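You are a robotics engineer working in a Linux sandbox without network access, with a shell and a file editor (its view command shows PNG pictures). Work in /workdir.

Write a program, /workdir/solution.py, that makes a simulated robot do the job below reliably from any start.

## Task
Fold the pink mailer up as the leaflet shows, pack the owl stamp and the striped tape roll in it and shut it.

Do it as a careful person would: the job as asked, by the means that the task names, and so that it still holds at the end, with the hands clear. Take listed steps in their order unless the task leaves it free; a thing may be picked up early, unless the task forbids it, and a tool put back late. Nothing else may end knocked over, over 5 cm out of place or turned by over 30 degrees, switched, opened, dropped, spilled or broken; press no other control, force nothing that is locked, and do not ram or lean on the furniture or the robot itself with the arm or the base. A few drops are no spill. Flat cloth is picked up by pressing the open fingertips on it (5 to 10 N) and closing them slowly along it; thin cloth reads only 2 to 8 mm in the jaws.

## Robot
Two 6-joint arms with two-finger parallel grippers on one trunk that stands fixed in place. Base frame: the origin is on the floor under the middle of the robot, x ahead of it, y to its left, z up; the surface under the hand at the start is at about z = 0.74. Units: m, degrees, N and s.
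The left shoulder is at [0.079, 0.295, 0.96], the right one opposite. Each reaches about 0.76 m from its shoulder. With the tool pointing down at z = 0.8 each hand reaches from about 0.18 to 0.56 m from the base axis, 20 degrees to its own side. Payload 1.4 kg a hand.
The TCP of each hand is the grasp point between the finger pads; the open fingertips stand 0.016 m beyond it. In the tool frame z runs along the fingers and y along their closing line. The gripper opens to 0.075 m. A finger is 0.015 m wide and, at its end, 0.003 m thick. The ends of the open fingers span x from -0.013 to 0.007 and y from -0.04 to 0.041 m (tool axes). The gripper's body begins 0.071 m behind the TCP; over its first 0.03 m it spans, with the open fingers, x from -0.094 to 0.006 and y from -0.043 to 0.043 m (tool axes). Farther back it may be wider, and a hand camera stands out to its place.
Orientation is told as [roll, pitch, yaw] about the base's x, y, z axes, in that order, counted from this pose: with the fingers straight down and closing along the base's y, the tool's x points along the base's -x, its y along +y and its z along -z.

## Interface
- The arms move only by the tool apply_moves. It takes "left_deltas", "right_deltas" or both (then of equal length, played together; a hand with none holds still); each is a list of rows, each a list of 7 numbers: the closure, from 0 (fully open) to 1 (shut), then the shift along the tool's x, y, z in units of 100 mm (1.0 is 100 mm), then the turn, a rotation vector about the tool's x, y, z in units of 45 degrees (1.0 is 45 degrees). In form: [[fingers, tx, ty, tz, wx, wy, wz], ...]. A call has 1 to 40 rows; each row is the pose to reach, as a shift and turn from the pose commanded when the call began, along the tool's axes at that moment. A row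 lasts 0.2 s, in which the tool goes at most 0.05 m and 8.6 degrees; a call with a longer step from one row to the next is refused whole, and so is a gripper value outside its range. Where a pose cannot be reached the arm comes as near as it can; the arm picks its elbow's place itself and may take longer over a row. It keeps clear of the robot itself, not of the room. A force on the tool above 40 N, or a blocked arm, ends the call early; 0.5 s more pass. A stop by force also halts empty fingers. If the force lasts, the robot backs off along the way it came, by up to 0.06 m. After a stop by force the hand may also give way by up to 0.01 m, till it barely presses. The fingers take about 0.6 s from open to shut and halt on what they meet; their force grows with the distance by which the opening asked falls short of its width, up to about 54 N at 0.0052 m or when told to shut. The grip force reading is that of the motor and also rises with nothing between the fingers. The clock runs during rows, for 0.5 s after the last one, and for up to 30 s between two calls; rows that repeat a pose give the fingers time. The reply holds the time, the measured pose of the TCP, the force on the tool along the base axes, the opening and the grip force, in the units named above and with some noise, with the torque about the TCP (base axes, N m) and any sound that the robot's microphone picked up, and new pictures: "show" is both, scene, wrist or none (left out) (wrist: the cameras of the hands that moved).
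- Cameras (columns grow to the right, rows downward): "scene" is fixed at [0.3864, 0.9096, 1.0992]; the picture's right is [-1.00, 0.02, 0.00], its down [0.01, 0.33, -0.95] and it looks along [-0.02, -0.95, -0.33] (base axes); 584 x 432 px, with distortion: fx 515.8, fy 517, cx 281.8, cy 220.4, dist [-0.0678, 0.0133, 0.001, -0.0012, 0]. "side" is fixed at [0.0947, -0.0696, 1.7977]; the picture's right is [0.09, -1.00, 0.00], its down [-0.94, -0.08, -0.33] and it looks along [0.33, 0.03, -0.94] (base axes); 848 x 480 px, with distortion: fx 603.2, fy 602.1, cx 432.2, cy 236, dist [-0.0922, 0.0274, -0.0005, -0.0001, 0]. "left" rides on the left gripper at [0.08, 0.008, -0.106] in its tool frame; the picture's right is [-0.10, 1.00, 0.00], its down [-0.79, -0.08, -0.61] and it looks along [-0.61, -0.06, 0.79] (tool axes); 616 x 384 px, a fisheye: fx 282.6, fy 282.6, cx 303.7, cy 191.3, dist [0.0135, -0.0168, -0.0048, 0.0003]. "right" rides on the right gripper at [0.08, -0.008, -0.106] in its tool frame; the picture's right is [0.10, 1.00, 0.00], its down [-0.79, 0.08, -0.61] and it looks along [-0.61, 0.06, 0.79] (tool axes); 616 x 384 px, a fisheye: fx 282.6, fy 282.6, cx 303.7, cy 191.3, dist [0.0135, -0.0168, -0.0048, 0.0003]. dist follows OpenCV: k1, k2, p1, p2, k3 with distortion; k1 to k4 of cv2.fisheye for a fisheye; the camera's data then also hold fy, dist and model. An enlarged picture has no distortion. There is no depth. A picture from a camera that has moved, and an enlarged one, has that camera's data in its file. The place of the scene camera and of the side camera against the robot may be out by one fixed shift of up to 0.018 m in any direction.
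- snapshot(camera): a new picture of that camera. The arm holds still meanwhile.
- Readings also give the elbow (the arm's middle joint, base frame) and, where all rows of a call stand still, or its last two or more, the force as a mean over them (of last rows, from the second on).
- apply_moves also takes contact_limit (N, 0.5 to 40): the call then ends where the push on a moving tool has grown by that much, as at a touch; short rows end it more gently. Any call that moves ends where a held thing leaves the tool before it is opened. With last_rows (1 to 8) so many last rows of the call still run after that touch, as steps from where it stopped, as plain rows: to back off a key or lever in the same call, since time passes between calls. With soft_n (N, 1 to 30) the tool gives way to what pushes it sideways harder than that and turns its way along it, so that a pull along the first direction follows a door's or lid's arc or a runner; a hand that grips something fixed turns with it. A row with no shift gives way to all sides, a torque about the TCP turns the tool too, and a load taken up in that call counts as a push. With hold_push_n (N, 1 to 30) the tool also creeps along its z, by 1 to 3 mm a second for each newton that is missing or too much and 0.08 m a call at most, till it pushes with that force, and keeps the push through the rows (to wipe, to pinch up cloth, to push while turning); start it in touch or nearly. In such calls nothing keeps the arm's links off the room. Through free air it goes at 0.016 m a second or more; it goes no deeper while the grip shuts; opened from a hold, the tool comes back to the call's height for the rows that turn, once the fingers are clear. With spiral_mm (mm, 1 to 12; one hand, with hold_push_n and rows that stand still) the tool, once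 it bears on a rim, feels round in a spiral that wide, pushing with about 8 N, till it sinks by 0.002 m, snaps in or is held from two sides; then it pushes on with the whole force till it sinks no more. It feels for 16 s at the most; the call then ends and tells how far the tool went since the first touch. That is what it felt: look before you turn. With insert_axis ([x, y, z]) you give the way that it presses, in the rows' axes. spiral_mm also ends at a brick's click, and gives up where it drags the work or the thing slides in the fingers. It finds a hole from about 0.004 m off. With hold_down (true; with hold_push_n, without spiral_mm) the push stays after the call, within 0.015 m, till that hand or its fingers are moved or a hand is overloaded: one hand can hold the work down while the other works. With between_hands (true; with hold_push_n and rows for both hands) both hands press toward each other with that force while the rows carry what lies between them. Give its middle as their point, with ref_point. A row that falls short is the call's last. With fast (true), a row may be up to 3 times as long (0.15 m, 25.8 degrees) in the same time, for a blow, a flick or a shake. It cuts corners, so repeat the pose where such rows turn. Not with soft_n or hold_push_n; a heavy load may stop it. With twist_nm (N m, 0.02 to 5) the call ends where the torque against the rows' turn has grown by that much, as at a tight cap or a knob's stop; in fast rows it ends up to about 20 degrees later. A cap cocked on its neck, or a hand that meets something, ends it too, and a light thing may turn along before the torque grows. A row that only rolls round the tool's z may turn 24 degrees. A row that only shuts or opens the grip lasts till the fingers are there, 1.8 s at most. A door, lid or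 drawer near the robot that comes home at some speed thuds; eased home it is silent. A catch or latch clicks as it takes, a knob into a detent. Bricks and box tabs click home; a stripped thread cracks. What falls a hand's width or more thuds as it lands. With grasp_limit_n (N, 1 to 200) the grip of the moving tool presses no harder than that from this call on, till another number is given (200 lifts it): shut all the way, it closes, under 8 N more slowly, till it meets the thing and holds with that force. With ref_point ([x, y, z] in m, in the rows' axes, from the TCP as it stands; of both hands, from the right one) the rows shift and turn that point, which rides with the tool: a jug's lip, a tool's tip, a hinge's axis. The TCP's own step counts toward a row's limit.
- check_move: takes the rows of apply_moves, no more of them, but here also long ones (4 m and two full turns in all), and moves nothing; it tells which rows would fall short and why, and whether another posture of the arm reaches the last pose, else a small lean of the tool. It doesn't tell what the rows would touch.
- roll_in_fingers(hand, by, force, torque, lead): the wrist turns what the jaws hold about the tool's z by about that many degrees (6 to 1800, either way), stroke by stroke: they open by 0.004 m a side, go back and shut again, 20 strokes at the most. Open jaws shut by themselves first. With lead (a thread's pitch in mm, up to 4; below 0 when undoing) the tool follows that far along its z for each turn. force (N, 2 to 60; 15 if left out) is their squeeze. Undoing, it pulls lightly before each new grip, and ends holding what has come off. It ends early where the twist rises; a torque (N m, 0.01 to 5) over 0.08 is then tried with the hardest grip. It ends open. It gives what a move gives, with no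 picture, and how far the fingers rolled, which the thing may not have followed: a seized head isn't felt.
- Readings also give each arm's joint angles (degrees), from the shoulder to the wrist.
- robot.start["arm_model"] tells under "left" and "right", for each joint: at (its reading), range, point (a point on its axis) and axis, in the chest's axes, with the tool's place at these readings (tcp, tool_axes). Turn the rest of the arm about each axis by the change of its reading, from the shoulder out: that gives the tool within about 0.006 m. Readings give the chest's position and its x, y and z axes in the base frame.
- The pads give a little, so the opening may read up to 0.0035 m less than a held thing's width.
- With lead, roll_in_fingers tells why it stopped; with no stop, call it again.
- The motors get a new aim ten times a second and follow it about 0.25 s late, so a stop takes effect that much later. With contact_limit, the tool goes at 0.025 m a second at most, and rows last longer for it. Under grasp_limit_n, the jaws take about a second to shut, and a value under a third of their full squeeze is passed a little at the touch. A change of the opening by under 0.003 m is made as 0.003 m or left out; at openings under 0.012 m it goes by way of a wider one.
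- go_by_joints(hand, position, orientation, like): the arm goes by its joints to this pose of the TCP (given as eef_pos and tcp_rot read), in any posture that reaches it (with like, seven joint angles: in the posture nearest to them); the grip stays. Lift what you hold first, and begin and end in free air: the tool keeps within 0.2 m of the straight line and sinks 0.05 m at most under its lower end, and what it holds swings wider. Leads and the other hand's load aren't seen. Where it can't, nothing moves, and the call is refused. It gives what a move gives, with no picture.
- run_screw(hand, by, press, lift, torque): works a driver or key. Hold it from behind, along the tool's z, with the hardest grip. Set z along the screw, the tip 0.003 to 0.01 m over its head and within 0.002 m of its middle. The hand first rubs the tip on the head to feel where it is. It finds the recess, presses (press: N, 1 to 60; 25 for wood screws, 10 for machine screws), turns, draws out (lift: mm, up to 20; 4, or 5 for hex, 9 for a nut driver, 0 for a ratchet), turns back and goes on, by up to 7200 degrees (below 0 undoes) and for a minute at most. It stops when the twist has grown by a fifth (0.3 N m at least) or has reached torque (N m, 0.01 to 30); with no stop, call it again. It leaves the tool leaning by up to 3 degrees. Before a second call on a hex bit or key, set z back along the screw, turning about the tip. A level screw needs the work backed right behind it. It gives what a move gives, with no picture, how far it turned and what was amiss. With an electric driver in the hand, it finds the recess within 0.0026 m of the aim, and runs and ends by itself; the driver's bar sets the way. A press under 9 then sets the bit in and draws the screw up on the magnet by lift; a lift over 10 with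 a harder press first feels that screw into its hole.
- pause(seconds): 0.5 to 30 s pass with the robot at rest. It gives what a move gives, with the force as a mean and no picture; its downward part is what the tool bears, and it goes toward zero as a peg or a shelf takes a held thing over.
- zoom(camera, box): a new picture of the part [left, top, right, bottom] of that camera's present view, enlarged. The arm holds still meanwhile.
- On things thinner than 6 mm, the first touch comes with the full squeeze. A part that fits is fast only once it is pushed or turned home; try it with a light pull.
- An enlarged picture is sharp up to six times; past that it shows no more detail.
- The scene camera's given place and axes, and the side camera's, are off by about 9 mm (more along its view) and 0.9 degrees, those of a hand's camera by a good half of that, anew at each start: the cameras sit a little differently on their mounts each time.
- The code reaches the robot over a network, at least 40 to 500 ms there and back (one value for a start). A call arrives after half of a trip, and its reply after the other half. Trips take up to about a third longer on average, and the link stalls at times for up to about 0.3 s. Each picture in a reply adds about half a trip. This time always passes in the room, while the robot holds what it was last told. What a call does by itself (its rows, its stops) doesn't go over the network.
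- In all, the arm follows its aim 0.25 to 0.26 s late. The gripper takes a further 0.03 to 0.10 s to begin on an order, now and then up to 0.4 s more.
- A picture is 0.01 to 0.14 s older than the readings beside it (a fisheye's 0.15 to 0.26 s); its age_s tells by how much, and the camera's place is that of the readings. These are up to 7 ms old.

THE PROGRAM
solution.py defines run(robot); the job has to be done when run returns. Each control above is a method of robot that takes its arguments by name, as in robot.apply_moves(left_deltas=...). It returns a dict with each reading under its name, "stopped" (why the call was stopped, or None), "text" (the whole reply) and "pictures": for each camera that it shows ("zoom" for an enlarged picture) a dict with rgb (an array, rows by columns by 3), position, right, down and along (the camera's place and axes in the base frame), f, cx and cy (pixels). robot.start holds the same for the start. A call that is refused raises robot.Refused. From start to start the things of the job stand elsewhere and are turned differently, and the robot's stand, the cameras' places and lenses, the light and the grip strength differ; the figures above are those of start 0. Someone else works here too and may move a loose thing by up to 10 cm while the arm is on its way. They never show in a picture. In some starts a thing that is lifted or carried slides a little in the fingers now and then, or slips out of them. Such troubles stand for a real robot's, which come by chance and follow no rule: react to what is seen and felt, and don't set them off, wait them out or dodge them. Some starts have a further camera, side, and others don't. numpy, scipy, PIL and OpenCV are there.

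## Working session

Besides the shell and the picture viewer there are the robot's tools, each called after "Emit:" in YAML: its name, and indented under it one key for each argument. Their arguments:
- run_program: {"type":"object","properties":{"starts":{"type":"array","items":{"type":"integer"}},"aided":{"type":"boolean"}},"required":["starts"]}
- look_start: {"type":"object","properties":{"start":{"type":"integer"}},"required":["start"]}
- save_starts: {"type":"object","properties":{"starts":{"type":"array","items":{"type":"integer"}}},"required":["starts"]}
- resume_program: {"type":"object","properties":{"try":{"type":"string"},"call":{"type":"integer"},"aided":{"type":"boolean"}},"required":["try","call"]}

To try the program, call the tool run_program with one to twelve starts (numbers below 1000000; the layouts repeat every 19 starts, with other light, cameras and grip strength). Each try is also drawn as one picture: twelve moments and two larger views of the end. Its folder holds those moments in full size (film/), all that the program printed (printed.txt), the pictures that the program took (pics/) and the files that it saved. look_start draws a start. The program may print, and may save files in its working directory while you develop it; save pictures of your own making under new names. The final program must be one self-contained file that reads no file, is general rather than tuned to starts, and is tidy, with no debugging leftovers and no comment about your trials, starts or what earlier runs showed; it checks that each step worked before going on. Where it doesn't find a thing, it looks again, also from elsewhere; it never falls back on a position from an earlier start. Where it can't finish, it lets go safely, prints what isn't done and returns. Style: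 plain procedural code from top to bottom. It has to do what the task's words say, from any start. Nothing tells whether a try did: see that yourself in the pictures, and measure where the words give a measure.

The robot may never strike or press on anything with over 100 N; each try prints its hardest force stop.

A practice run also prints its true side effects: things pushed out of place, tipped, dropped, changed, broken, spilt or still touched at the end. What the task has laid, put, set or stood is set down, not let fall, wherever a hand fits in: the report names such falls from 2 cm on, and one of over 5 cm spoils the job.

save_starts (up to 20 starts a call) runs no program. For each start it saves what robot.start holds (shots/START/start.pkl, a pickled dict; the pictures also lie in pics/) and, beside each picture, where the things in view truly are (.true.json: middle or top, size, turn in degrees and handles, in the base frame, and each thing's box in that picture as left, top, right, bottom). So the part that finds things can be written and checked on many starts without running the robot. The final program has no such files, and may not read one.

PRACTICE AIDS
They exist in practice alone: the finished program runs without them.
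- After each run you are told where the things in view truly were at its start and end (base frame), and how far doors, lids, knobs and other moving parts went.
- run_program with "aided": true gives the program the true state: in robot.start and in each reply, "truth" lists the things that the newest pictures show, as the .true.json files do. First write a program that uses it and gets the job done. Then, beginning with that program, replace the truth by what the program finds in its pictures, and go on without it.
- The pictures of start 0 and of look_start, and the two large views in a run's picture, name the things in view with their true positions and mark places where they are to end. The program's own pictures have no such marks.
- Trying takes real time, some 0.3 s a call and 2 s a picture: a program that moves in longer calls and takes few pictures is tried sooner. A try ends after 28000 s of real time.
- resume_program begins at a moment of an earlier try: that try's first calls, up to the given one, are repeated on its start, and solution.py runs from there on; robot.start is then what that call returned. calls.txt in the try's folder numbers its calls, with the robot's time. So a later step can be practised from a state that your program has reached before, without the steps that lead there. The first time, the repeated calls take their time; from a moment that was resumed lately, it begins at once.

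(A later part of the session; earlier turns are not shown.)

```bash
cd /workdir/dev/n; wc -l *.py; cat core.py
```

```text
   387 core.py
   364 core_old.py
    73 dbg.py
    13 dry.py
    49 e1.py
    31 fake.py
    14 ins.py
     4 lg.py
    89 model.py
   447 ops.py
   146 ops_old.py
     8 plans.py
    12 rs.py
    15 st1.py
    13 t.py
    21 t2.py
     7 t3.py
    35 t4.py
    11 t5.py
    15 t6.py
    26 t7.py
     2 t8.py
   148 vis.py
    21 why.py
   131 world.py
  2082 total
import re
from functools import partial
from itertools import product
from types import SimpleNamespace

import cv2
import numpy as np
from scipy.spatial import cKDTree
from scipy.spatial.transform import Rotation as Rot

HANDS = ('left', 'right')
OTHER = {'left': 'right', 'right': 'left'}
SIDE = {'left': -1, 'right': 1}
TABLE = 0.74
U, V, UP = np.eye(3)
NO_FORCE = np.zeros(3)
S = SimpleNamespace(carrying=None, clicks=0)


class Trouble(Exception):
    """A step did not go as planned."""


# ---------------------------------------------------------------- geometry

def unit(v):
    return np.asarray(v, float) / np.linalg.norm(v)


def cs(deg):
    return np.cos(np.radians(deg)), np.sin(np.radians(deg))


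def rotv(v):
    return cv2.Rodrigues(np.asarray(v, float))[0]


def rot(axis, deg):
    return rotv(unit(axis) * np.radians(deg))


def logr(R):
    return Rot.from_matrix(R).as_rotvec()


def T(p, R):
    M = np.eye(4)
    M[:3, :3], M[:3, 3] = R, p
    return M


def apply(M, P):
    return np.asarray(P) @ M[:3, :3].T + M[:3, 3]


def frame(z, x):
    """Tool axes with the fingers along z and the tool's x as near to x as can be."""
    z = unit(z)
    x = unit(x - z * (np.asarray(x) @ z))
    return np.c_[x, np.cross(z, x), z]


def blend(A, B, t):
    return T(A[:3, 3] * (1 - t) + B[:3, 3] * t, A[:3, :3] @ rotv(logr(A[:3, :3].T @ B[:3, :3]) * t))


def apart(A, B):
    return np.linalg.norm(A[:3, 3] - B[:3, 3]), np.degrees(np.linalg.norm(logr(A[:3, :3].T @ B[:3, :3])))


# ---------------------------------------------------------------- the arms

JOINTS = [0, 1, 3, 4, 5, 6]
STIFFNESS = np.array([80, 80, 80, 10, 10, 10.])
HALF_OPEN = 0.0375
MOST_LAG = 0.088
TIP = np.array([0.001, 0, 0.016])


def chain(axes, points, tool, q):
    """Tool poses, joint axes and joint points for rows of joint angles."""
    q = np.radians(np.atleast_2d(q))
    R, p = np.tile(np.eye(3), (len(q), 1, 1)), np.zeros((len(q), 3))
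    ax, pt = [], []
    for i in range(6):
        ax.append(R @ axes[i])
        pt.append(R @ points[i] + p)
        R = R @ Rot.from_rotvec(q[:, i:i + 1] * axes[i]).as_matrix()
        p = pt[-1] - R @ points[i]
    M = np.tile(np.eye(4), (len(q), 1, 1))
    M[:, :3, :3], M[:, :3, 3] = R, p
    return M @ tool, np.stack(ax, 1), np.stack(pt, 1)


def read_arms(start):
    """Both arm models, turned to all joints at zero."""
    S.arm = {}
    for h in HANDS:
        m, chest = start['arm_model'][h], np.array(start['chest position'])
        axes = np.array([unit(m['axis'][j]) for j in JOINTS])
        tool = T(m['tcp'] + chest, Rot.from_matrix(np.array(m['tool_axes']).T).as_matrix())
        M, ax, pt = chain(axes, np.array(m['point'])[JOINTS] + chest, tool, -np.array(m['at'])[JOINTS])
        S.arm[h] = SimpleNamespace(axes=ax[0], points=pt[0], tool=M[0], range=np.array(m['range'])[JOINTS])


def fk(h, q):
    a = S.arm[h]
    return chain(a.axes, a.points, a.tool, q)


def ik(h, G):
    """Elbow-up joint angles for a stack of tool poses; out of reach, the elbow comes out overstretched."""
    a, s = S.arm[h], SIDE[h]
    P = a.points
    wrist = np.array([P[5, 0], P[0, 1], P[5, 2]])
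    D = np.reshape(G, (-1, 4, 4)) @ np.linalg.inv(a.tool)
    W = D[:, :3, :3] @ wrist + D[:, :3, 3] - P[0]
    yaw = np.arctan2(W[:, 1], W[:, 0])
    M = Rot.from_rotvec(-yaw[:, None] * UP).as_matrix() @ D[:, :3, :3]
    pitch = np.arctan2(s * M[:, 0, 1], s * M[:, 2, 1])
    roll = np.arctan2(s * M[:, 1, 0], -s * M[:, 1, 2])
    upper, fore, link = [(b - c)[2] + 1j * (b - c)[0] for b, c in ((P[2], P[1]), (P[3], P[2]), (wrist, P[3]))]
    end = W[:, 2] + 1j * np.hypot(W[:, 0], W[:, 1]) - (P[1] - P[0]) @ [1j, 0, 1] - link * np.exp(1j * pitch)
    cosine = (abs(end) ** 2 - abs(upper) ** 2 - abs(fore) ** 2) / (2 * abs(upper) * abs(fore))
    elbow = np.arccos(np.clip(cosine, -1, 1)) - np.angle(fore / upper) - 2 * np.maximum(cosine - 1, 0)
    shoulder = np.angle(end / (upper + fore * np.exp(1j * elbow)))
    bend = np.angle(np.exp(1j * (pitch - shoulder - elbow)))
    return np.degrees(np.c_[s * yaw, shoulder, elbow, bend, np.arccos(np.clip(M[:, 1, 1], -1, 1)), roll])


def joints(h, reply=None):
    return np.array((reply or S.last)[h + '_joint angles'])[JOINTS]


def reading(h, reply=None):
    r = reply or S.last
    return T(r[h + '_eef_pos'], Rot.from_euler('xyz', r[h + '_tcp_rot'], degrees=True).as_matrix() * [-1, 1, -1])


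def true_pose(h, reply=None):
    """The tool's pose with the joint offsets that the cameras have found."""
    q = joints(h, reply)
    M = fk(h, [q, q + S.offset[h]])[0]
    return reading(h, reply) @ np.linalg.inv(M[0]) @ M[1]


def in_box(h, point=TIP):
    """Where a point of the tool is, in the mailer's frame."""
    return apply(np.linalg.inv(S.box) @ true_pose(h), point)


def way(place, R, grip, point=TIP, force=NO_FORCE):
    """A waypoint in the mailer's frame: the tool's point at that place, pushing with that force."""
    return SimpleNamespace(pose=T(place - R @ point, R), grip=grip, point=np.asarray(point), force=np.asarray(force, float))


def pushing(w, force):
    return SimpleNamespace(**{**vars(w), 'force': np.asarray(force, float)})


def shifted(w, by):
    return way(apply(w.pose, w.point) + by, w.pose[:3, :3], w.grip, w.point)


def corner(R, toward, grip=1., finger=None):
    """The corner of the fingertips that leads in a direction."""
    y = HALF_OPEN * (1 - grip)
    ys = (-y - 0.0025, y + 0.0025) if finger is None else (finger * y, finger * (y + 0.0025))
    C = np.array(list(product((-0.0046, 0.0065), ys, [0.016])))
    lead = C @ R.T @ toward
    weight = np.exp((lead - lead.max()) / 0.0004)
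    return weight @ C / weight.sum()


def aims(h, ways):
    """Joint angles at the waypoints, and the angles to command so that the soft joints give the forces there."""
    G = S.box @ np.array([w.pose for w in ways])
    q = ik(h, G)
    _, ax, pt = fk(h, q)
    at = np.array([apply(g, w.point) for g, w in zip(G, ways)])
    F = np.array([w.force for w in ways]) @ S.box[:3, :3].T
    return q, q - S.offset[h] + np.degrees(np.einsum('nji,ni->nj', np.cross(ax, at[:, None] - pt), F) / STIFFNESS)


# ---------------------------------------------------------------- room to move

FINGER_BALLS = np.array([(1, 1.5, 12, 4), (4, 4, -10, 5), (-16, 3, 0, 4), (-27, 5, -18, 6), (0, 8, -32, 9), (-48, 8, -34, 9),
                         (-70, 10, -46, 10), (-85, 11, -56, 10), (-4, 11, -56, 11), (-44, 11, -56, 11)]) / 1000
BODY_BALLS = np.array([(x, y, -83, 14) for x in (-8, -44, -80) for y in (-30, 0, 30)]
                      + [(-44, 0, -115, 29), (10, 0, -120, 10), (40, 0, -120, 10), (80, 0, -115, 20)]) / 1000
BALL_RADII = np.r_[np.tile(FINGER_BALLS[:, 3], 2), BODY_BALLS[:, 3], 0.045, 0.04, 0.04, 0.038, [0.033] * 4, 0.045, 0.05, [0.042] * 4]
EVERY_BALL = np.arange(len(BALL_RADII))
PAST_TIPS, PAST_FINGERS, PAST_HAND = np.delete(EVERY_BALL, [0, 1, 2, 10, 11, 12]), EVERY_BALL[20:], EVERY_BALL[33:]
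BEAM = np.array([[-0.1, -0.42, 0.8], [0.16, 0.42, 0.86]])


def balls(h, q, grip):
    """Centres of the spheres that stand for fingers, gripper, camera, wrist and forearm."""
    M, ax, pt = fk(h, q)
    gap = HALF_OPEN * (1 - np.broadcast_to(grip, len(M)))[:, None, None] * V
    fingers = FINGER_BALLS[:, :3] + gap
    local = np.concatenate([fingers, fingers * [1, -1, 1], np.tile(BODY_BALLS[:, :3], (len(M), 1, 1))], 1)
    arm = [pt[:, j] + k * ax[:, j] for j, k in ((4, -0.026), (4, 0.02), (3, -0.02), (3, 0.02))]
    forearm = pt[:, 2] - pt[:, 3]
    arm += [pt[:, 3] + t * (0.94 * forearm + 0.23 * np.cross(ax[:, 2], forearm)) for t in np.linspace(0.2, 0.95, 5)]
    arm += [pt[:, 2] + t * (pt[:, 1] - pt[:, 2]) for t in np.linspace(0, 0.8, 5)]
    return np.concatenate([local @ M[:, :3, :3].transpose(0, 2, 1) + M[:, None, :3, 3], np.stack(arm, 1)], 1)


def joint_room(h, q):
    """Distance from the joints' ends, at 2 mm a degree."""
    lo, hi = S.arm[h].range.T
    return 0.002 * np.minimum(q - lo - [0, 0, 14, 0, 8, 0], hi - q - [0, 0, 0, 0, 8, 0]).min()


def beam_room(B):
    out = np.maximum(BEAM[0] - B, B - BEAM[1])
    return (np.linalg.norm(np.maximum(out, 0), axis=-1) + np.minimum(out.max(-1), 0) - BALL_RADII).min()


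def thing_room(B, things, which):
    """Distance of some of the spheres from the table and from points on things."""
    B = B[:, which]
    return (np.minimum(B[..., 2] - TABLE, things.query(B, distance_upper_bound=0.1)[0]) - BALL_RADII[which]).min()


def arm_room(A, B):
    """Distance between the arms, row by row."""
    return (np.linalg.norm(A[:, :, None] - B[:, None], axis=-1) - BALL_RADII[:, None] - BALL_RADII).min()


def balls_now(h):
    return balls(h, np.array([joints(h) + S.offset[h], ik(h, S.command[h])[0]]), S.grip[h])


def options(make, choices, things, handled=None, which=PAST_FINGERS, hands=HANDS):
    """The ways of doing a step, each with the room that it leaves; only some spheres have to shun what is handled."""
    found = []
    for choice in choices:
        ways, cost = make(*choice)
        for h in hands if ways else ():
            q, told = aims(h, ways)
            room = min(joint_room(h, q - S.offset[h]), joint_room(h, told))
            if room > 0:
                B, C = np.split(balls(h, np.r_[q, told + S.offset[h]], [w.grip for w in ways] * 2), 2)
                room = min(room, beam_room(B), beam_room(C), thing_room(B, things, PAST_TIPS) + 0.006)
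                room = min(room, 2 * (MOST_LAG - np.linalg.norm(B[:, 1] - C[:, 1], axis=1).max()))
                room = min(room, thing_room(B, cKDTree(handled), which)) if handled is not None else room
                found.append(SimpleNamespace(hand=h, ways=ways, cost=cost, room=room, balls=B, told=C, again=partial(make, *choice)))
    return found


def merit(room, cost):
    return min(room, 0.02) + 0.15 * min(room, 0.05) - cost


def best(workers, helpers=None):
    """The roomiest option, or the roomiest pair of a working and a helping hand."""
    def ranked(some):
        return sorted((o for o in some if o.room > 0), key=lambda o: -merit(o.room, o.cost))
    found, top = None, -np.inf
    helpers = None if helpers is None else ranked(helpers)
    for a in ranked(workers)[:60]:
        for b in [None] if helpers is None else [b for b in helpers if b.hand != a.hand][:60]:
            room, cost = (a.room, a.cost) if b is None else (min(a.room, b.room), a.cost + b.cost)
            if b is not None and merit(room, cost) > top:
                room = min(room, arm_room(a.balls, b.balls[-1:]), arm_room(a.told, b.told[-1:]) - 0.005)
            if room > 0 and merit(room, cost) > top:
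                found, top, S.room = a if b is None else (a, b), merit(room, cost), room
    if found is None:
        raise Trouble('no room for the hands')
    return found


# ---------------------------------------------------------------- moving

def note(reply):
    if 'left_eef_pos' in reply:
        S.last = reply
    S.clicks += 'click' in reply['text']
    return reply


def play(poses, grips, **settings):
    """Sends commanded poses row by row; raises Trouble where the robot does not get through."""
    done, count = 0, len(next(iter(poses.values())))
    while done < count:
        rows, part = {}, slice(done, done + 40)
        for h in poses:
            steps = np.linalg.inv(S.command[h]) @ np.array(poses[h][part])
            rows[h + '_deltas'] = np.c_[grips[h][part], steps[:, :3, 3] * 10, np.degrees(logr(steps[:, :3, :3])) / 45].tolist()
        reply = note(S.robot.apply_moves(**rows, **settings))
        short = reply['stopped'] or re.search(r'out of reach.*', reply['text'])
        row = re.search(r'row (\d+)', reply['stopped'] or '')
        done = min(count, done + (int(row[1]) if row else 40))
        for h in poses:
            S.command[h], S.grip[h] = poses[h][done - 1], grips[h][done - 1]
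        if short:
            wanted, S.command = S.command, {h: reading(h) for h in HANDS}
            if S.carrying or 'left the tool' not in str(short):
                raise Trouble('a move was cut short: %s' % (reply['stopped'] or short[0]))
            steps = np.linspace(0, 1, 5)[1:]
            play({h: [blend(S.command[h], wanted[h], t) for t in steps] for h in HANDS}, {h: [S.grip[h]] * len(steps) for h in HANDS})


def follow(step=0.02, turn=6., rest=0, limit=None, **ways):
    """Moves one or both hands through waypoints, together; step and turn are the most per row."""
    ways = {h: w if isinstance(w, list) else [w] for h, w in ways.items()}
    goals, poses, grips = {}, {}, {}
    for h, W in ways.items():
        q, told = aims(h, W)
        goals[h] = S.box @ np.array([w.pose for w in W]) @ np.linalg.inv(fk(h, q)[0]) @ fk(h, told + S.trim[h])[0]
        poses[h], grips[h] = [S.command[h]], [S.grip[h]]
    for k in range(max(map(len, ways.values()))):
        ends = {h: min(k, len(ways[h]) - 1) for h in ways}
        gaps = np.array([apart(poses[h][-1], goals[h][ends[h]]) for h in ways])
        n = max(1, int(np.ceil((gaps / [step, turn]).max())))
        for h, j in ends.items():
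            begin = poses[h][-1]
            poses[h] += [blend(begin, goals[h][j], (i + 1) / n) for i in range(n)]
            grips[h] += list(np.linspace(grips[h][-1], ways[h][j].grip, n + 1)[1:])
    play({h: p[1:] + p[-1:] * rest for h, p in poses.items()}, {h: g[1:] + g[-1:] * rest for h, g in grips.items()},
         **({} if limit is None else {'grasp_limit_n': limit}))


def retrim(h, w, gain=1., most=3.):
    """Takes what the joints fall short of a waypoint into the next commands; gives the miss of its point."""
    short = aims(h, [w])[0][0] - ik(h, true_pose(h))[0]
    S.trim[h] = np.clip(S.trim[h] + gain * short, -most, most)
    return np.linalg.norm(in_box(h, w.point) - apply(w.pose, w.point))


def settle(h, w, within=0.001):
    """Brings a hand to a waypoint in free air, against the joints' friction."""
    for _ in range(4):
        follow(rest=1, **{h: w})
        if np.linalg.norm(in_box(h, w.point) - apply(w.pose, w.point)) < within:
            return
        retrim(h, w)


def track(h, ways, step=0.005):
    """Follows waypoints one by one, making up for what the hand falls short of each."""
    for w in ways:
        follow(step, 4, **{h: w})
        line('t %s' % np.round(apply(w.pose, w.point) * 1000), h, w.point)  #D
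        if retrim(h, w, 0.7, np.array([2.5, 2.5, 2.5, 7, 7, 7])) > 0.016:
            raise Trouble('the %s hand is held up' % h)


def travel(h, goal, grip=None):
    """Takes a hand through free air to a waypoint or to joint angles, by the shortest roomy way."""
    begin, S.trim[h] = ik(h, S.command[h])[0], np.zeros(6)
    end, grip = (goal, S.grip[h] if grip is None else grip) if isinstance(goal, np.ndarray) else (aims(h, [goal])[1][0], goal.grip)
    things, other = obstacles(), balls_now(OTHER[h])

    def room(q):
        B = np.concatenate([balls(h, q + S.offset[h], g) for g in {grip, S.grip[h]}])
        return min(thing_room(B, things, EVERY_BALL), beam_room(B), arm_room(B, other[:1]), arm_room(B, other[1:]))

    def line(a, b):
        ends = fk(h, [a, b])[0]
        return np.linspace(a, b, 2 + int(max(np.abs(a - b).max() / 4, *np.divide(apart(*ends), [0.015, 5]))))[1:]

    need = min(0.02, room(np.array([begin, end])) - 0.003)
    dice = np.random.default_rng(0)
    lo, hi = S.arm[h].range.T
    middle = (begin + end) / 2 + dice.normal(size=(400, 6)) * [20, 25, 20, 20, 20, 20] * dice.uniform(0.1, 1.2, (400, 1))
    middle = np.clip(middle, lo + 12, hi - 12)
    routes = [[begin, m, end] for m in [(begin + end) / 2, *middle]]
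    routes += [[begin, begin + m - routes[0][1], end + m - routes[0][1], end] for m in middle]
    for route in sorted(routes, key=lambda r: np.linalg.norm(np.diff(r, axis=0) * [2, 2, 2, 1, 1, 0.5], axis=1).sum()):
        if len(route) > 3 and joint_room(h, np.array(route[1:-1])) < 0.01 or room(np.array(route[1:-1])) < need:
            continue
        path = np.concatenate([line(a, b) for a, b in zip(route, route[1:])])
        if room(path) >= need:
            break
    else:
        raise Trouble('no free way for the %s hand' % h)
    poses, M = [S.command[h]], fk(h, path)[0]
    for here, ahead in zip(M, [*M[1:], None]):
        while (np.divide(apart(poses[-1], here), [0.045, 8.]) > 1).any():
            poses.append(blend(poses[-1], here, 0.9 / np.divide(apart(poses[-1], here), [0.045, 8.]).max()))
        if ahead is None or (np.divide(apart(poses[-1], ahead), [0.04, 8.]) > 1).any():
            poses.append(here)
    poses = poses[1:] + poses[-1:]
    play({h: poses}, {h: [grip] * len(poses)})
```

```bash
cd /workdir/dev/n; cat model.py vis.py world.py
```

```text
# ---------------------------------------------------------------- the mailer

HALF = 0.0015


def make_panels():
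    """The blank's panels as it lies flat: u to the right, v toward the lid, from the middle of the base."""
    panels = {}

    def add(name, parent, hinge, out, outline):
        outline, out = np.array(outline) / 1000, np.asarray(out, float)
        if cv2.contourArea(outline.astype(np.float32), True) < 0:
            outline = outline[::-1]
        hull = cv2.convexHull(outline.astype(np.float32))[:, 0].astype(float)
        normals = np.array([unit([e[1], -e[0]]) for e in np.roll(hull, -1, 0) - hull])
        grid = np.stack(np.meshgrid(*[np.linspace(a, b, 2 + int((b - a) / 0.009)) for a, b in zip(hull.min(0), hull.max(0))]), -1).reshape(-1, 2)
        limits, reach = np.sum(hull * normals, 1), outline @ out[:2] - hinge / 1000
        dots = np.r_[grid[(grid @ normals.T - limits).max(1) < 1e-4], hull]
        panels[name] = SimpleNamespace(parent=parent, hinge=out * hinge / 1000 + HALF * UP, out=out, axis=np.cross(out, UP),
                                       length=reach.max(), width=np.ptp(outline[reach < 1e-4] @ out[1::-1]), outline=outline, normals=normals, limits=limits,
                                       dots=np.c_[dots, np.full(len(dots), HALF)], chain=panels[parent].chain + [name] if parent else [])

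    def mirrored(half):
        return half + [(-u, v) for u, v in half[::-1]]

    add('base', None, 0, V, mirrored([(88.3, -51.6), (88.3, 51.6)]))
    add('front wall', 'base', 51.6, -V, mirrored([(4, -104.5), (8.5, -108), (10.5, -114.3), (85, -114.3), (85, -51.6)]))
    add('back wall', 'base', 51.6, V, mirrored([(85, 51.6), (85, 114.5)]))
    add('lid', 'back wall', 114.5, V, mirrored([(76.5, 114.5), (76.5, 213.5)]))
    add('tuck flap', 'lid', 213.5, V, mirrored([(72.5, 213.5), (72.5, 249), (70.8, 257), (66, 264), (59, 268.7), (51, 270.3)]))
    ear = np.array([(85, 54.7), (128, 54.7), (131.7, 58.5), (131.7, 96.5), (107.5, 110.5), (85, 112)])
    wing = np.array([(76.5, 117), (85, 117.5), (95, 121), (104, 127), (112, 135), (120, 145), (130.5, 159), (130.5, 187.5), (76.5, 206.5)])
    for side, s in SIDE.items():
        def strip(near, wide, far, narrow):
            return [(s * near, -wide), (s * far, -narrow), (s * far, narrow), (s * near, wide)]
        add(side + ' front ear', 'front wall', 85, s * U, ear * [s, -1])
        add(side + ' back ear', 'back wall', 85, s * U, ear * [s, 1])
        add(side + ' outer wall', 'base', 88.3, s * U, strip(88.3, 52.7, 151.3, 52.7))
        add(side + ' wall top', side + ' outer wall', 151.3, s * U, strip(151.3, 48.9, 158, 48.7))
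        add(side + ' inner wall', side + ' wall top', 158, s * U, strip(158, 48.7, 218.5, 45.7))
        add(side + ' lid wing', 'lid', 76.5, s * U, wing * [s, 1])
    return panels


def make_edges():
    """Points along the panels' edges, their directions, their panels and the crease that each lies on."""
    found = []
    for i, (name, p) in enumerate(PANELS.items()):
        for a, b in zip(p.outline, np.roll(p.outline, -1, 0)):
            n, along = max(1, int(np.linalg.norm(b - a) / 0.004)), np.r_[unit(b - a), 0]
            for t in (np.arange(n) + 0.5) / n:
                x = np.r_[a + (b - a) * t, HALF]
                creases = [j for j, (other, q) in enumerate(PANELS.items())
                           if q.parent and name in (other, q.parent) and abs(along @ q.axis) > 0.99 and abs((x - q.hinge) @ q.out) < 1e-4]
                if abs(x[0]) < 0.218 or abs(x[1]) > 0.012:
                    found.append((x, along, i, creases[0] if creases else 0))
    return [np.array(column) for column in zip(*found)]


PANELS = make_panels()
HINGES = list(PANELS)[1:]
MOVES_WITH = np.array([[k in p.chain for k in HINGES] for p in PANELS.values()])
EDGE_POINTS, EDGE_ALONG, EDGE_PANEL, EDGE_CREASE = make_edges()


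def panel_frames(box, angles):
    frames = {'base': box}
    for name in HINGES:
        p = PANELS[name]
        R = rot(p.axis, angles[name])
        frames[name] = frames[p.parent] @ T(p.hinge - R @ p.hinge, R)
    return frames


def card_points(names, **angles):
    frames = panel_frames(S.box, {**S.angles, **angles})
    return np.concatenate([np.zeros((0, 3))] + [apply(frames[k], PANELS[k].dots) for k in names])


def carried(name):
    """A panel and those that hang on it."""
    return [k for k, p in PANELS.items() if name in p.chain]


def obstacles(without=(), *more, **angles):
    """Points on the mailer and on the things around it."""
    return cKDTree(np.concatenate([S.room_points, card_points([k for k in PANELS if k not in without], **angles), *more]))


# ---------------------------------------------------------------- pictures

def given_pose(pic):
    return T(pic['position'], Rot.from_matrix(np.c_[pic['right'], pic['down'], pic['along']]).as_matrix())


def project(pic, camera, points):
    X = (np.atleast_2d(points) - camera[:3, 3]) @ camera[:3, :3]
    if pic.get('model') == 'fisheye':
        r = np.hypot(X[:, 0], X[:, 1])
        angle = np.arctan2(r, X[:, 2])
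        x, y = X[:, :2].T * angle * np.polyval([*pic['dist'][::-1], 1], angle ** 2) / np.maximum(r, 1e-9)
    else:
        x, y = X[:, :2].T / np.maximum(X[:, 2], 1e-3)
        if 'dist' in pic:
            (k1, k2, p1, p2, k3), (x, y) = pic['dist'], np.clip([x, y], -1.5, 1.5)
            r2 = x * x + y * y
            s = np.polyval([k3, k2, k1, 1], r2)
            x, y = x * s + 2 * p1 * x * y + p2 * (r2 + 2 * x * x), y * s + p1 * (r2 + 2 * y * y) + 2 * p2 * x * y
    return np.c_[pic['cx'] + pic['f'] * x, pic['cy'] + pic.get('fy', pic['f']) * y]


def edge_normals(pic, camera, points, along):
    """Pixels of edge points, the edges' normals there, and how the pixels move with the points."""
    at = project(pic, camera, points)
    slopes = np.stack([(project(pic, camera, points + 1e-5 * e) - at) / 1e-5 for e in np.eye(3)], 2)
    t = np.einsum('nij,nj->ni', slopes, along)
    return at, np.c_[t[:, 1], -t[:, 0]] / (np.linalg.norm(t, axis=1)[:, None] + 1e-9), slopes


def sample(image, xy, how=cv2.INTER_LINEAR):
    xy = xy.astype(np.float32)
    return cv2.remap(image, xy[..., 0], xy[..., 1], how, borderMode=cv2.BORDER_REPLICATE)


def covered(frames, eye, points, own, reach=0.995, grow=0.002):
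    """Which sight lines from the eye pass through a panel other than their own."""
    hit = np.zeros(len(points), bool)
    for i, (name, p) in enumerate(PANELS.items()):
        M = frames[name]
        e, X = (eye - M[:3, 3]) @ M[:3, :3], (points - M[:3, 3]) @ M[:3, :3]
        t = (HALF - e[2]) / (X[:, 2] - e[2] + 1e-12)
        Q = e[:2] + t[:, None] * (X[:, :2] - e[:2])
        hit |= ((Q @ p.normals.T - p.limits).max(1) < grow) & (t > 0) & (t < reach) & (own != i)
    return hit


def behind_arms(view, points):
    """Which points the arms hide from a camera."""
    eye = view.camera[:3, 3]
    sight = points - eye
    far = np.linalg.norm(sight, axis=1)[:, None]
    B, r = view.arms - eye, np.tile(BALL_RADII, 2)
    ahead = sight / far @ B.T
    return ((np.sum(B * B, 1) - ahead ** 2 < r * r) & (ahead > r + 0.06) & (ahead < far)).any(1)


def visible_edges(view, box, angles, panels=None):
    frames, eye = panel_frames(box, angles), view.camera[:3, 3]
    M = np.array(list(frames.values()))[EDGE_PANEL]
    P, along, normal = np.einsum('nij,nj->ni', M[:, :3, :3], EDGE_POINTS) + M[:, :3, 3], np.einsum('nij,nj->ni', M[:, :3, :3], EDGE_ALONG), M[:, :3, 2]
    sight = (eye - P) / np.linalg.norm(eye - P, axis=1)[:, None]
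    facing = np.sum(sight * normal, 1)
    P += normal * np.sign(facing)[:, None] * HALF
    fold = np.array([0, *[angles[k] for k in HINGES]])[EDGE_CREASE]
    at = project(view.pic, view.camera, P)
    keep = (np.abs(facing) > 0.12) & ((EDGE_CREASE == 0) | (fold > 50) & (facing < 0)) & (sight @ view.camera[:3, 2] < -0.3)
    keep &= ((at > 3) & (at < np.array(view.pic['rgb'].shape[1::-1]) - 4)).all(1)
    i = np.flatnonzero(keep if panels is None else keep & panels[EDGE_PANEL])
    i = i[~covered(frames, eye, P[i], EDGE_PANEL[i]) & ~behind_arms(view, P[i])]
    P, out = P[i], np.cross(along[i], normal[i])
    at, n, slopes = edge_normals(view.pic, view.camera, P, along[i])
    n *= np.sign(np.einsum('ni,nij,nj->n', n, slopes, out))[:, None]
    return SimpleNamespace(points=P, at=at, normal=n, slopes=slopes, panel=EDGE_PANEL[i], crease=EDGE_CREASE[i] > 0, frames=frames,
                           free=~covered(frames, eye, P + out * 0.006, EDGE_PANEL[i], 10, 0.001))


def features(pic):
    """Brightness, blueness, how pink a pixel is, and whether it shows the robot."""
    plain = 'dist' in pic
    im = cv2.GaussianBlur(pic['rgb'].astype(np.float32), (0, 0), 0.7 if plain else 1.2)
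    logs = np.log(im + 6)
    red, blue = logs[..., 0] - logs[..., 1], logs[..., 2] - logs[..., 1]
    pink = ramp(blue, -0.2, -0.08) * np.maximum(ramp(red, 0.1, 0.16), ramp(im[..., 0], 235, 247)) * ramp(red, 0.85, 0.7) * ramp(im[..., 0], 60, 85)
    dark = ((im[..., 0] < 110) & (red < 0.24) & (blue > -0.17)).astype(np.uint8)
    dark = cv2.dilate(cv2.morphologyEx(dark, cv2.MORPH_OPEN, np.ones((5, 5) if plain else (9, 9), np.uint8)), np.ones((7, 7), np.uint8))
    return np.dstack([logs.mean(2), blue, pink, dark]).astype(np.float32)


def ramp(x, low, high):
    return np.clip((x - low) / (high - low), 0, 1)


def match_edges(view, e, reach, outline_only=False):
    """Offset along each edge's normal to the likeliest border of a pink face, and its weight."""
    s, along = np.arange(-reach - 4, reach + 4.01, 0.5), np.c_[-e.normal[:, 1], e.normal[:, 0]]
    strips = sum(sample(view.features, (e.at + k * along)[:, None] + s[:, None] * e.normal[:, None]) for k in (-1.2, 0, 1.2)) / 3

    def at(k):
        return strips[:, 8 + k:strips.shape[1] - 8 + k]

    change, s = at(2) - at(-2), s[8:-8]
    step = np.hypot(change[..., 0], 1.5 * change[..., 1])
    peak = np.pad((step[:, 1:-1] >= step[:, :-2]) & (step[:, 1:-1] > step[:, 2:]), ((0, 0), (1, 1)))
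    score = peak * ramp(step, 0.04, 0.16) * np.minimum(at(-4), at(-7))[..., 2] * (np.maximum(at(0), at(4))[..., 3] < 0.3)
    score = score * np.where(e.free[:, None], 1 - 0.8 * np.maximum(at(5), at(8))[..., 2], 0. if outline_only else 1.)
    score *= np.exp(-0.5 * (s / (0.7 * reach)) ** 2)
    k, row = np.clip(score.argmax(1), 1, len(s) - 2), np.arange(len(score))
    a, b, c = step[row, k - 1], step[row, k], step[row, k + 1]
    return s[k] + 0.5 * np.clip(0.5 * (a - c) / np.minimum(a - 2 * b + c, -1e-6), -1, 1), score[row, k] * (score[row, k] > 0.12)


FINGER_OUTLINE = np.array([(6.5, 19.57, -40), (6.5, 13.33, -25), (6.5, 7.83, -12), (6.5, 6.34, -5), (6.5, 5.53, 0), (6.5, 4.06, 8), (6.5, 3.01, 14),
                           (6.5, 2.55, 16), (6.5, 0, 16), (-4.56, 0, 16), (-11.84, 0, 8), (-18.36, 0, 0), (-24.85, 0, -10), (-31.31, 0, -20)]) / 1000


def find_mount(h, reply):
    """Where a hand's camera sits on its tool, from the outline of the open fingers, and how much of it fits."""
    pic = reply['pictures'][h]
    given = np.linalg.inv(reading(h, reply)) @ given_pose(pic)
    P, along = [], []
    for s in (-1, 1):
        outline = (FINGER_OUTLINE + HALF_OPEN * V) * [1, s, 1]
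        for a, b, n in zip(outline, outline[1:], [5, 5, 4, 3, 4, 4, 1, 2, 3, 3, 3, 3, 3]):
            P += [a + (b - a) * t for t in (np.arange(n) + 0.5) / n]
            along += [(a - b) * s] * n
    P, red = np.array(P), cv2.GaussianBlur(pic['rgb'][..., 0].astype(np.float32), (0, 0), 0.7)
    prior, x, mount = np.diag(np.repeat([0.004, 0.006], 3) ** -2), np.zeros(6), given
    for reach in (20, 14, 10, 6, 4, 3, 3):
        at, normal, slopes = edge_normals(pic, mount, P, np.array(along))
        s = np.arange(-reach - 1, reach + 1.01, 0.25)
        strips = sample(red, at[:, None] + s[:, None] * normal[:, None], cv2.INTER_CUBIC)
        step = (strips[:, 8:] - strips[:, :-8]) * (strips[:, :-8] < 140)
        offset, found = s[4:-4][step.argmax(1)], step.max(1) > 25
        g = np.einsum('ni,nij->nj', normal, slopes)
        J, dx = -np.c_[g, np.cross(P - mount[:3, 3], g)], np.zeros(6)
        for i in range(6):
            w = found / (1 + ((offset - J @ dx) / max(0.6, reach / 4 * (3 - i))) ** 2)
            dx = np.linalg.solve(J.T @ (J * w[:, None]) + prior, J.T @ (w * offset) - prior @ x)
        x += dx
        mount = nudged(given, x)
    return mount, np.mean(found & (np.abs(offset - J @ dx) < 0.7))


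def nudged(M, x):
    return T(M[:3, 3] + x[:3], rotv(x[3:6]) @ M[:3, :3])


# ---------------------------------------------------------------- keeping track

SLOTS = {name: slice(6 * i, 6 * i + 6) for i, name in enumerate(('box', 'left', 'right', 'scene', 'side'))}
FIRST_HINGE = 30
STATES = FIRST_HINGE + len(HINGES)


def set_up(robot):
    """The filter holds the mailer's place and folds, the arms' joint offsets and the fixed cameras' errors."""
    S.robot, S.last = robot, robot.start
    read_arms(robot.start)
    S.command = {h: reading(h) for h in HANDS}
    S.grip = {h: float(np.clip(1 - robot.start[h + '_opening'] / (2 * HALF_OPEN), 0, 1)) for h in HANDS}
    S.fixed = {k: pic for k, pic in robot.start['pictures'].items() if k not in HANDS}
    S.angles, S.offset = dict.fromkeys(HINGES, 0.), {k: np.zeros(6) for k in list(SLOTS)[1:]}
    S.holding = dict.fromkeys(HANDS)
    S.seen_at, S.trim = {h: joints(h) for h in HANDS}, {h: np.zeros(6) for h in HANDS}
    S.mount = {h: find_mount(h, robot.start)[0] for h in HANDS}
    arm, camera = np.radians([0.8, 0.8, 0.8, 2.5, 2.5, 3.5]), np.repeat([0.012, np.radians(0.8)], 3)
    S.spread = np.diag(np.r_[0.02, 0.02, 0.002, 1e-4, 1e-4, 0.05, arm, arm, camera, camera, np.full(len(HINGES), 0.002)] ** 2)


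def loosen(shift, turn):
    """The mailer may have slid by about this much."""
    S.spread[[0, 1, 5], [0, 1, 5]] += np.array([shift, shift, np.radians(turn)]) ** 2


def expect(name, angle, spread):
    i = FIRST_HINGE + HINGES.index(name)
    S.spread[i, :] = S.spread[:, i] = 0
    S.spread[i, i], S.angles[name] = np.radians(spread) ** 2, float(angle)


def place_camera(view):
    if view.name in HANDS:
        camera = true_pose(view.name, view.reply) @ S.mount[view.name]
    else:
        camera, fixed = given_pose(view.pic), S.offset[view.name]
        camera = nudged(camera, fixed)
    view.camera = nudged(camera, view.error)


def view_of(name, pic, reply):
    arms = [balls(h, joints(h, reply) + S.offset[h], 1 - reply[h + '_opening'] / (2 * HALF_OPEN))[0] for h in HANDS]
    view = SimpleNamespace(name=name, pic=pic, reply=reply, features=features(pic), error=np.zeros(6), arms=np.concatenate(arms))
    place_camera(view)
    return view


def picture(name, middle=(0, 0.02, 0.03), radius=0.2):
    """A new view; that of a fixed camera is enlarged round a point in the mailer's frame."""
    if name in HANDS:
        return view_of(name, note(S.robot.snapshot(camera=name))['pictures'][name], S.last)
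    pic, point = S.fixed[name], apply(S.box, middle)
    size = np.array(pic['rgb'].shape[1::-1])
    half = np.minimum(pic['f'] * radius / np.linalg.norm(point - pic['position']) * size / size[1], size / 2)
    centre = np.clip(project(pic, nudged(given_pose(pic), S.offset[name]), point)[0], half, size - half)
    return view_of(name, note(S.robot.zoom(camera=name, box=[int(x) for x in (*centre - half, *centre + half)]))['pictures']['zoom'], S.last)


def edge_rows(view, reach, columns, own):
    """The misfits of the mailer's edges in a view, and how they change with what the filter holds."""
    e = visible_edges(view, S.box, S.angles)
    if not len(e.points):
        return None
    scale = np.clip(np.median(np.linalg.norm(e.slopes, axis=(1, 2))) / 1800, 0.6, 2)
    offset, weight = match_edges(view, e, max(3, int(reach * scale)), reach > 10)
    g, P = np.einsum('ni,nij->nj', e.normal, e.slopes), e.points
    J = np.zeros((len(P), columns))
    J[:, SLOTS['box']] = np.c_[g, np.cross(P - S.box[:3, 3], g)]
    J[:, own] = J[:, SLOTS[view.name]] = -np.c_[g, np.cross(P - view.camera[:3, 3], g)]
    if view.name in HANDS:
        _, axes, points = fk(view.name, joints(view.name, view.reply) + S.offset[view.name])
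        J[:, SLOTS[view.name]] = np.array([-np.cross(P - p, g) @ a for a, p in zip(axes[0], points[0])]).T
    for k, name in enumerate(HINGES):
        M, p = e.frames[name], PANELS[name]
        J[:, FIRST_HINGE + k] = MOVES_WITH[e.panel, k] * (np.cross(P - apply(M, p.hinge), g) @ M[:3, :3] @ p.axis)
    noise = np.hypot(0.6, np.linalg.norm(g, axis=1) * np.where(e.crease, 0.0012, 0.0005))
    return J, offset, weight, noise, np.maximum(noise * 1.5, reach * scale / 5), e.panel


def observe(views, reaches=(14, 9, 6, 4, 3)):
    """One filter update from some views; gives the share of the expected edges that were found."""
    for view in views:
        if view.name in HANDS:
            h, q = view.name, joints(view.name, view.reply)
            moved, S.seen_at[h] = min(np.linalg.norm(q - S.seen_at[h]), 90), q
            S.spread[SLOTS[h], SLOTS[h]] += np.diag(np.radians(np.array([0.3, 0.5, 0.5, 1, 1, 1]) * (0.03 + moved / 150)) ** 2)
    n, own = STATES + 6 * len(views), [slice(STATES + 6 * j, STATES + 6 * j + 6) for j in range(len(views))]
    prior = np.diag(np.r_[np.zeros(STATES), np.tile(np.repeat([0.0003, 0.001], 3), len(views)) ** -2])
    prior[:STATES, :STATES] = np.linalg.inv(S.spread)
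    x = np.zeros(n)
    for reach in reaches:
        rows = [r for r in (edge_rows(view, reach, n, slot) for view, slot in zip(views, own)) if r]
        if not rows:
            return 0.
        (J, offset, weight, noise, tolerance, panel), dx = map(np.concatenate, zip(*rows)), np.zeros(n)
        for i in range(6):
            w = weight / (1 + ((offset - J @ dx) / (tolerance * max(1, 3 - i))) ** 2) ** 2 / noise ** 2 / 6
            information = J.T @ (J * w[:, None]) + prior
            dx = np.linalg.solve(information, J.T @ (w * offset) - prior @ x)
        x += dx
        S.box = nudged(S.box, dx)
        for name in S.offset:
            S.offset[name] = S.offset[name] + (np.degrees if name in HANDS else np.asarray)(dx[SLOTS[name]])
        for name, change in zip(HINGES, np.degrees(dx[FIRST_HINGE:])):
            S.angles[name] += change
        for view, slot in zip(views, own):
            view.error = view.error + dx[slot]
            place_camera(view)
    spread = np.linalg.inv(information)[:STATES, :STATES]
    S.spread = (spread + spread.T) / 2
    return np.mean((weight > 0) & (np.abs(offset - J @ dx) < 2 * noise))


def agreement(view, angles, name):
    """How much of a flap's outline shows in a view if the folds stand at these angles."""
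    e = visible_edges(view, S.box, angles, MOVES_WITH[:, HINGES.index(name)])
    if not len(e.points):
        return 0.
    offset, weight = match_edges(view, e, 4)
    return np.sum(weight * np.exp(-0.5 * (offset / 2.5) ** 2))


def scan(views, name, low, high):
    """Finds a fold's angle within a range."""
    angles = np.arange(low, high + 0.1, 2.)
    scores = [sum(agreement(view, {**S.angles, name: a}, name) for view in views) for a in angles]
    expect(name, angles[np.argmax(scores)], 3)
```

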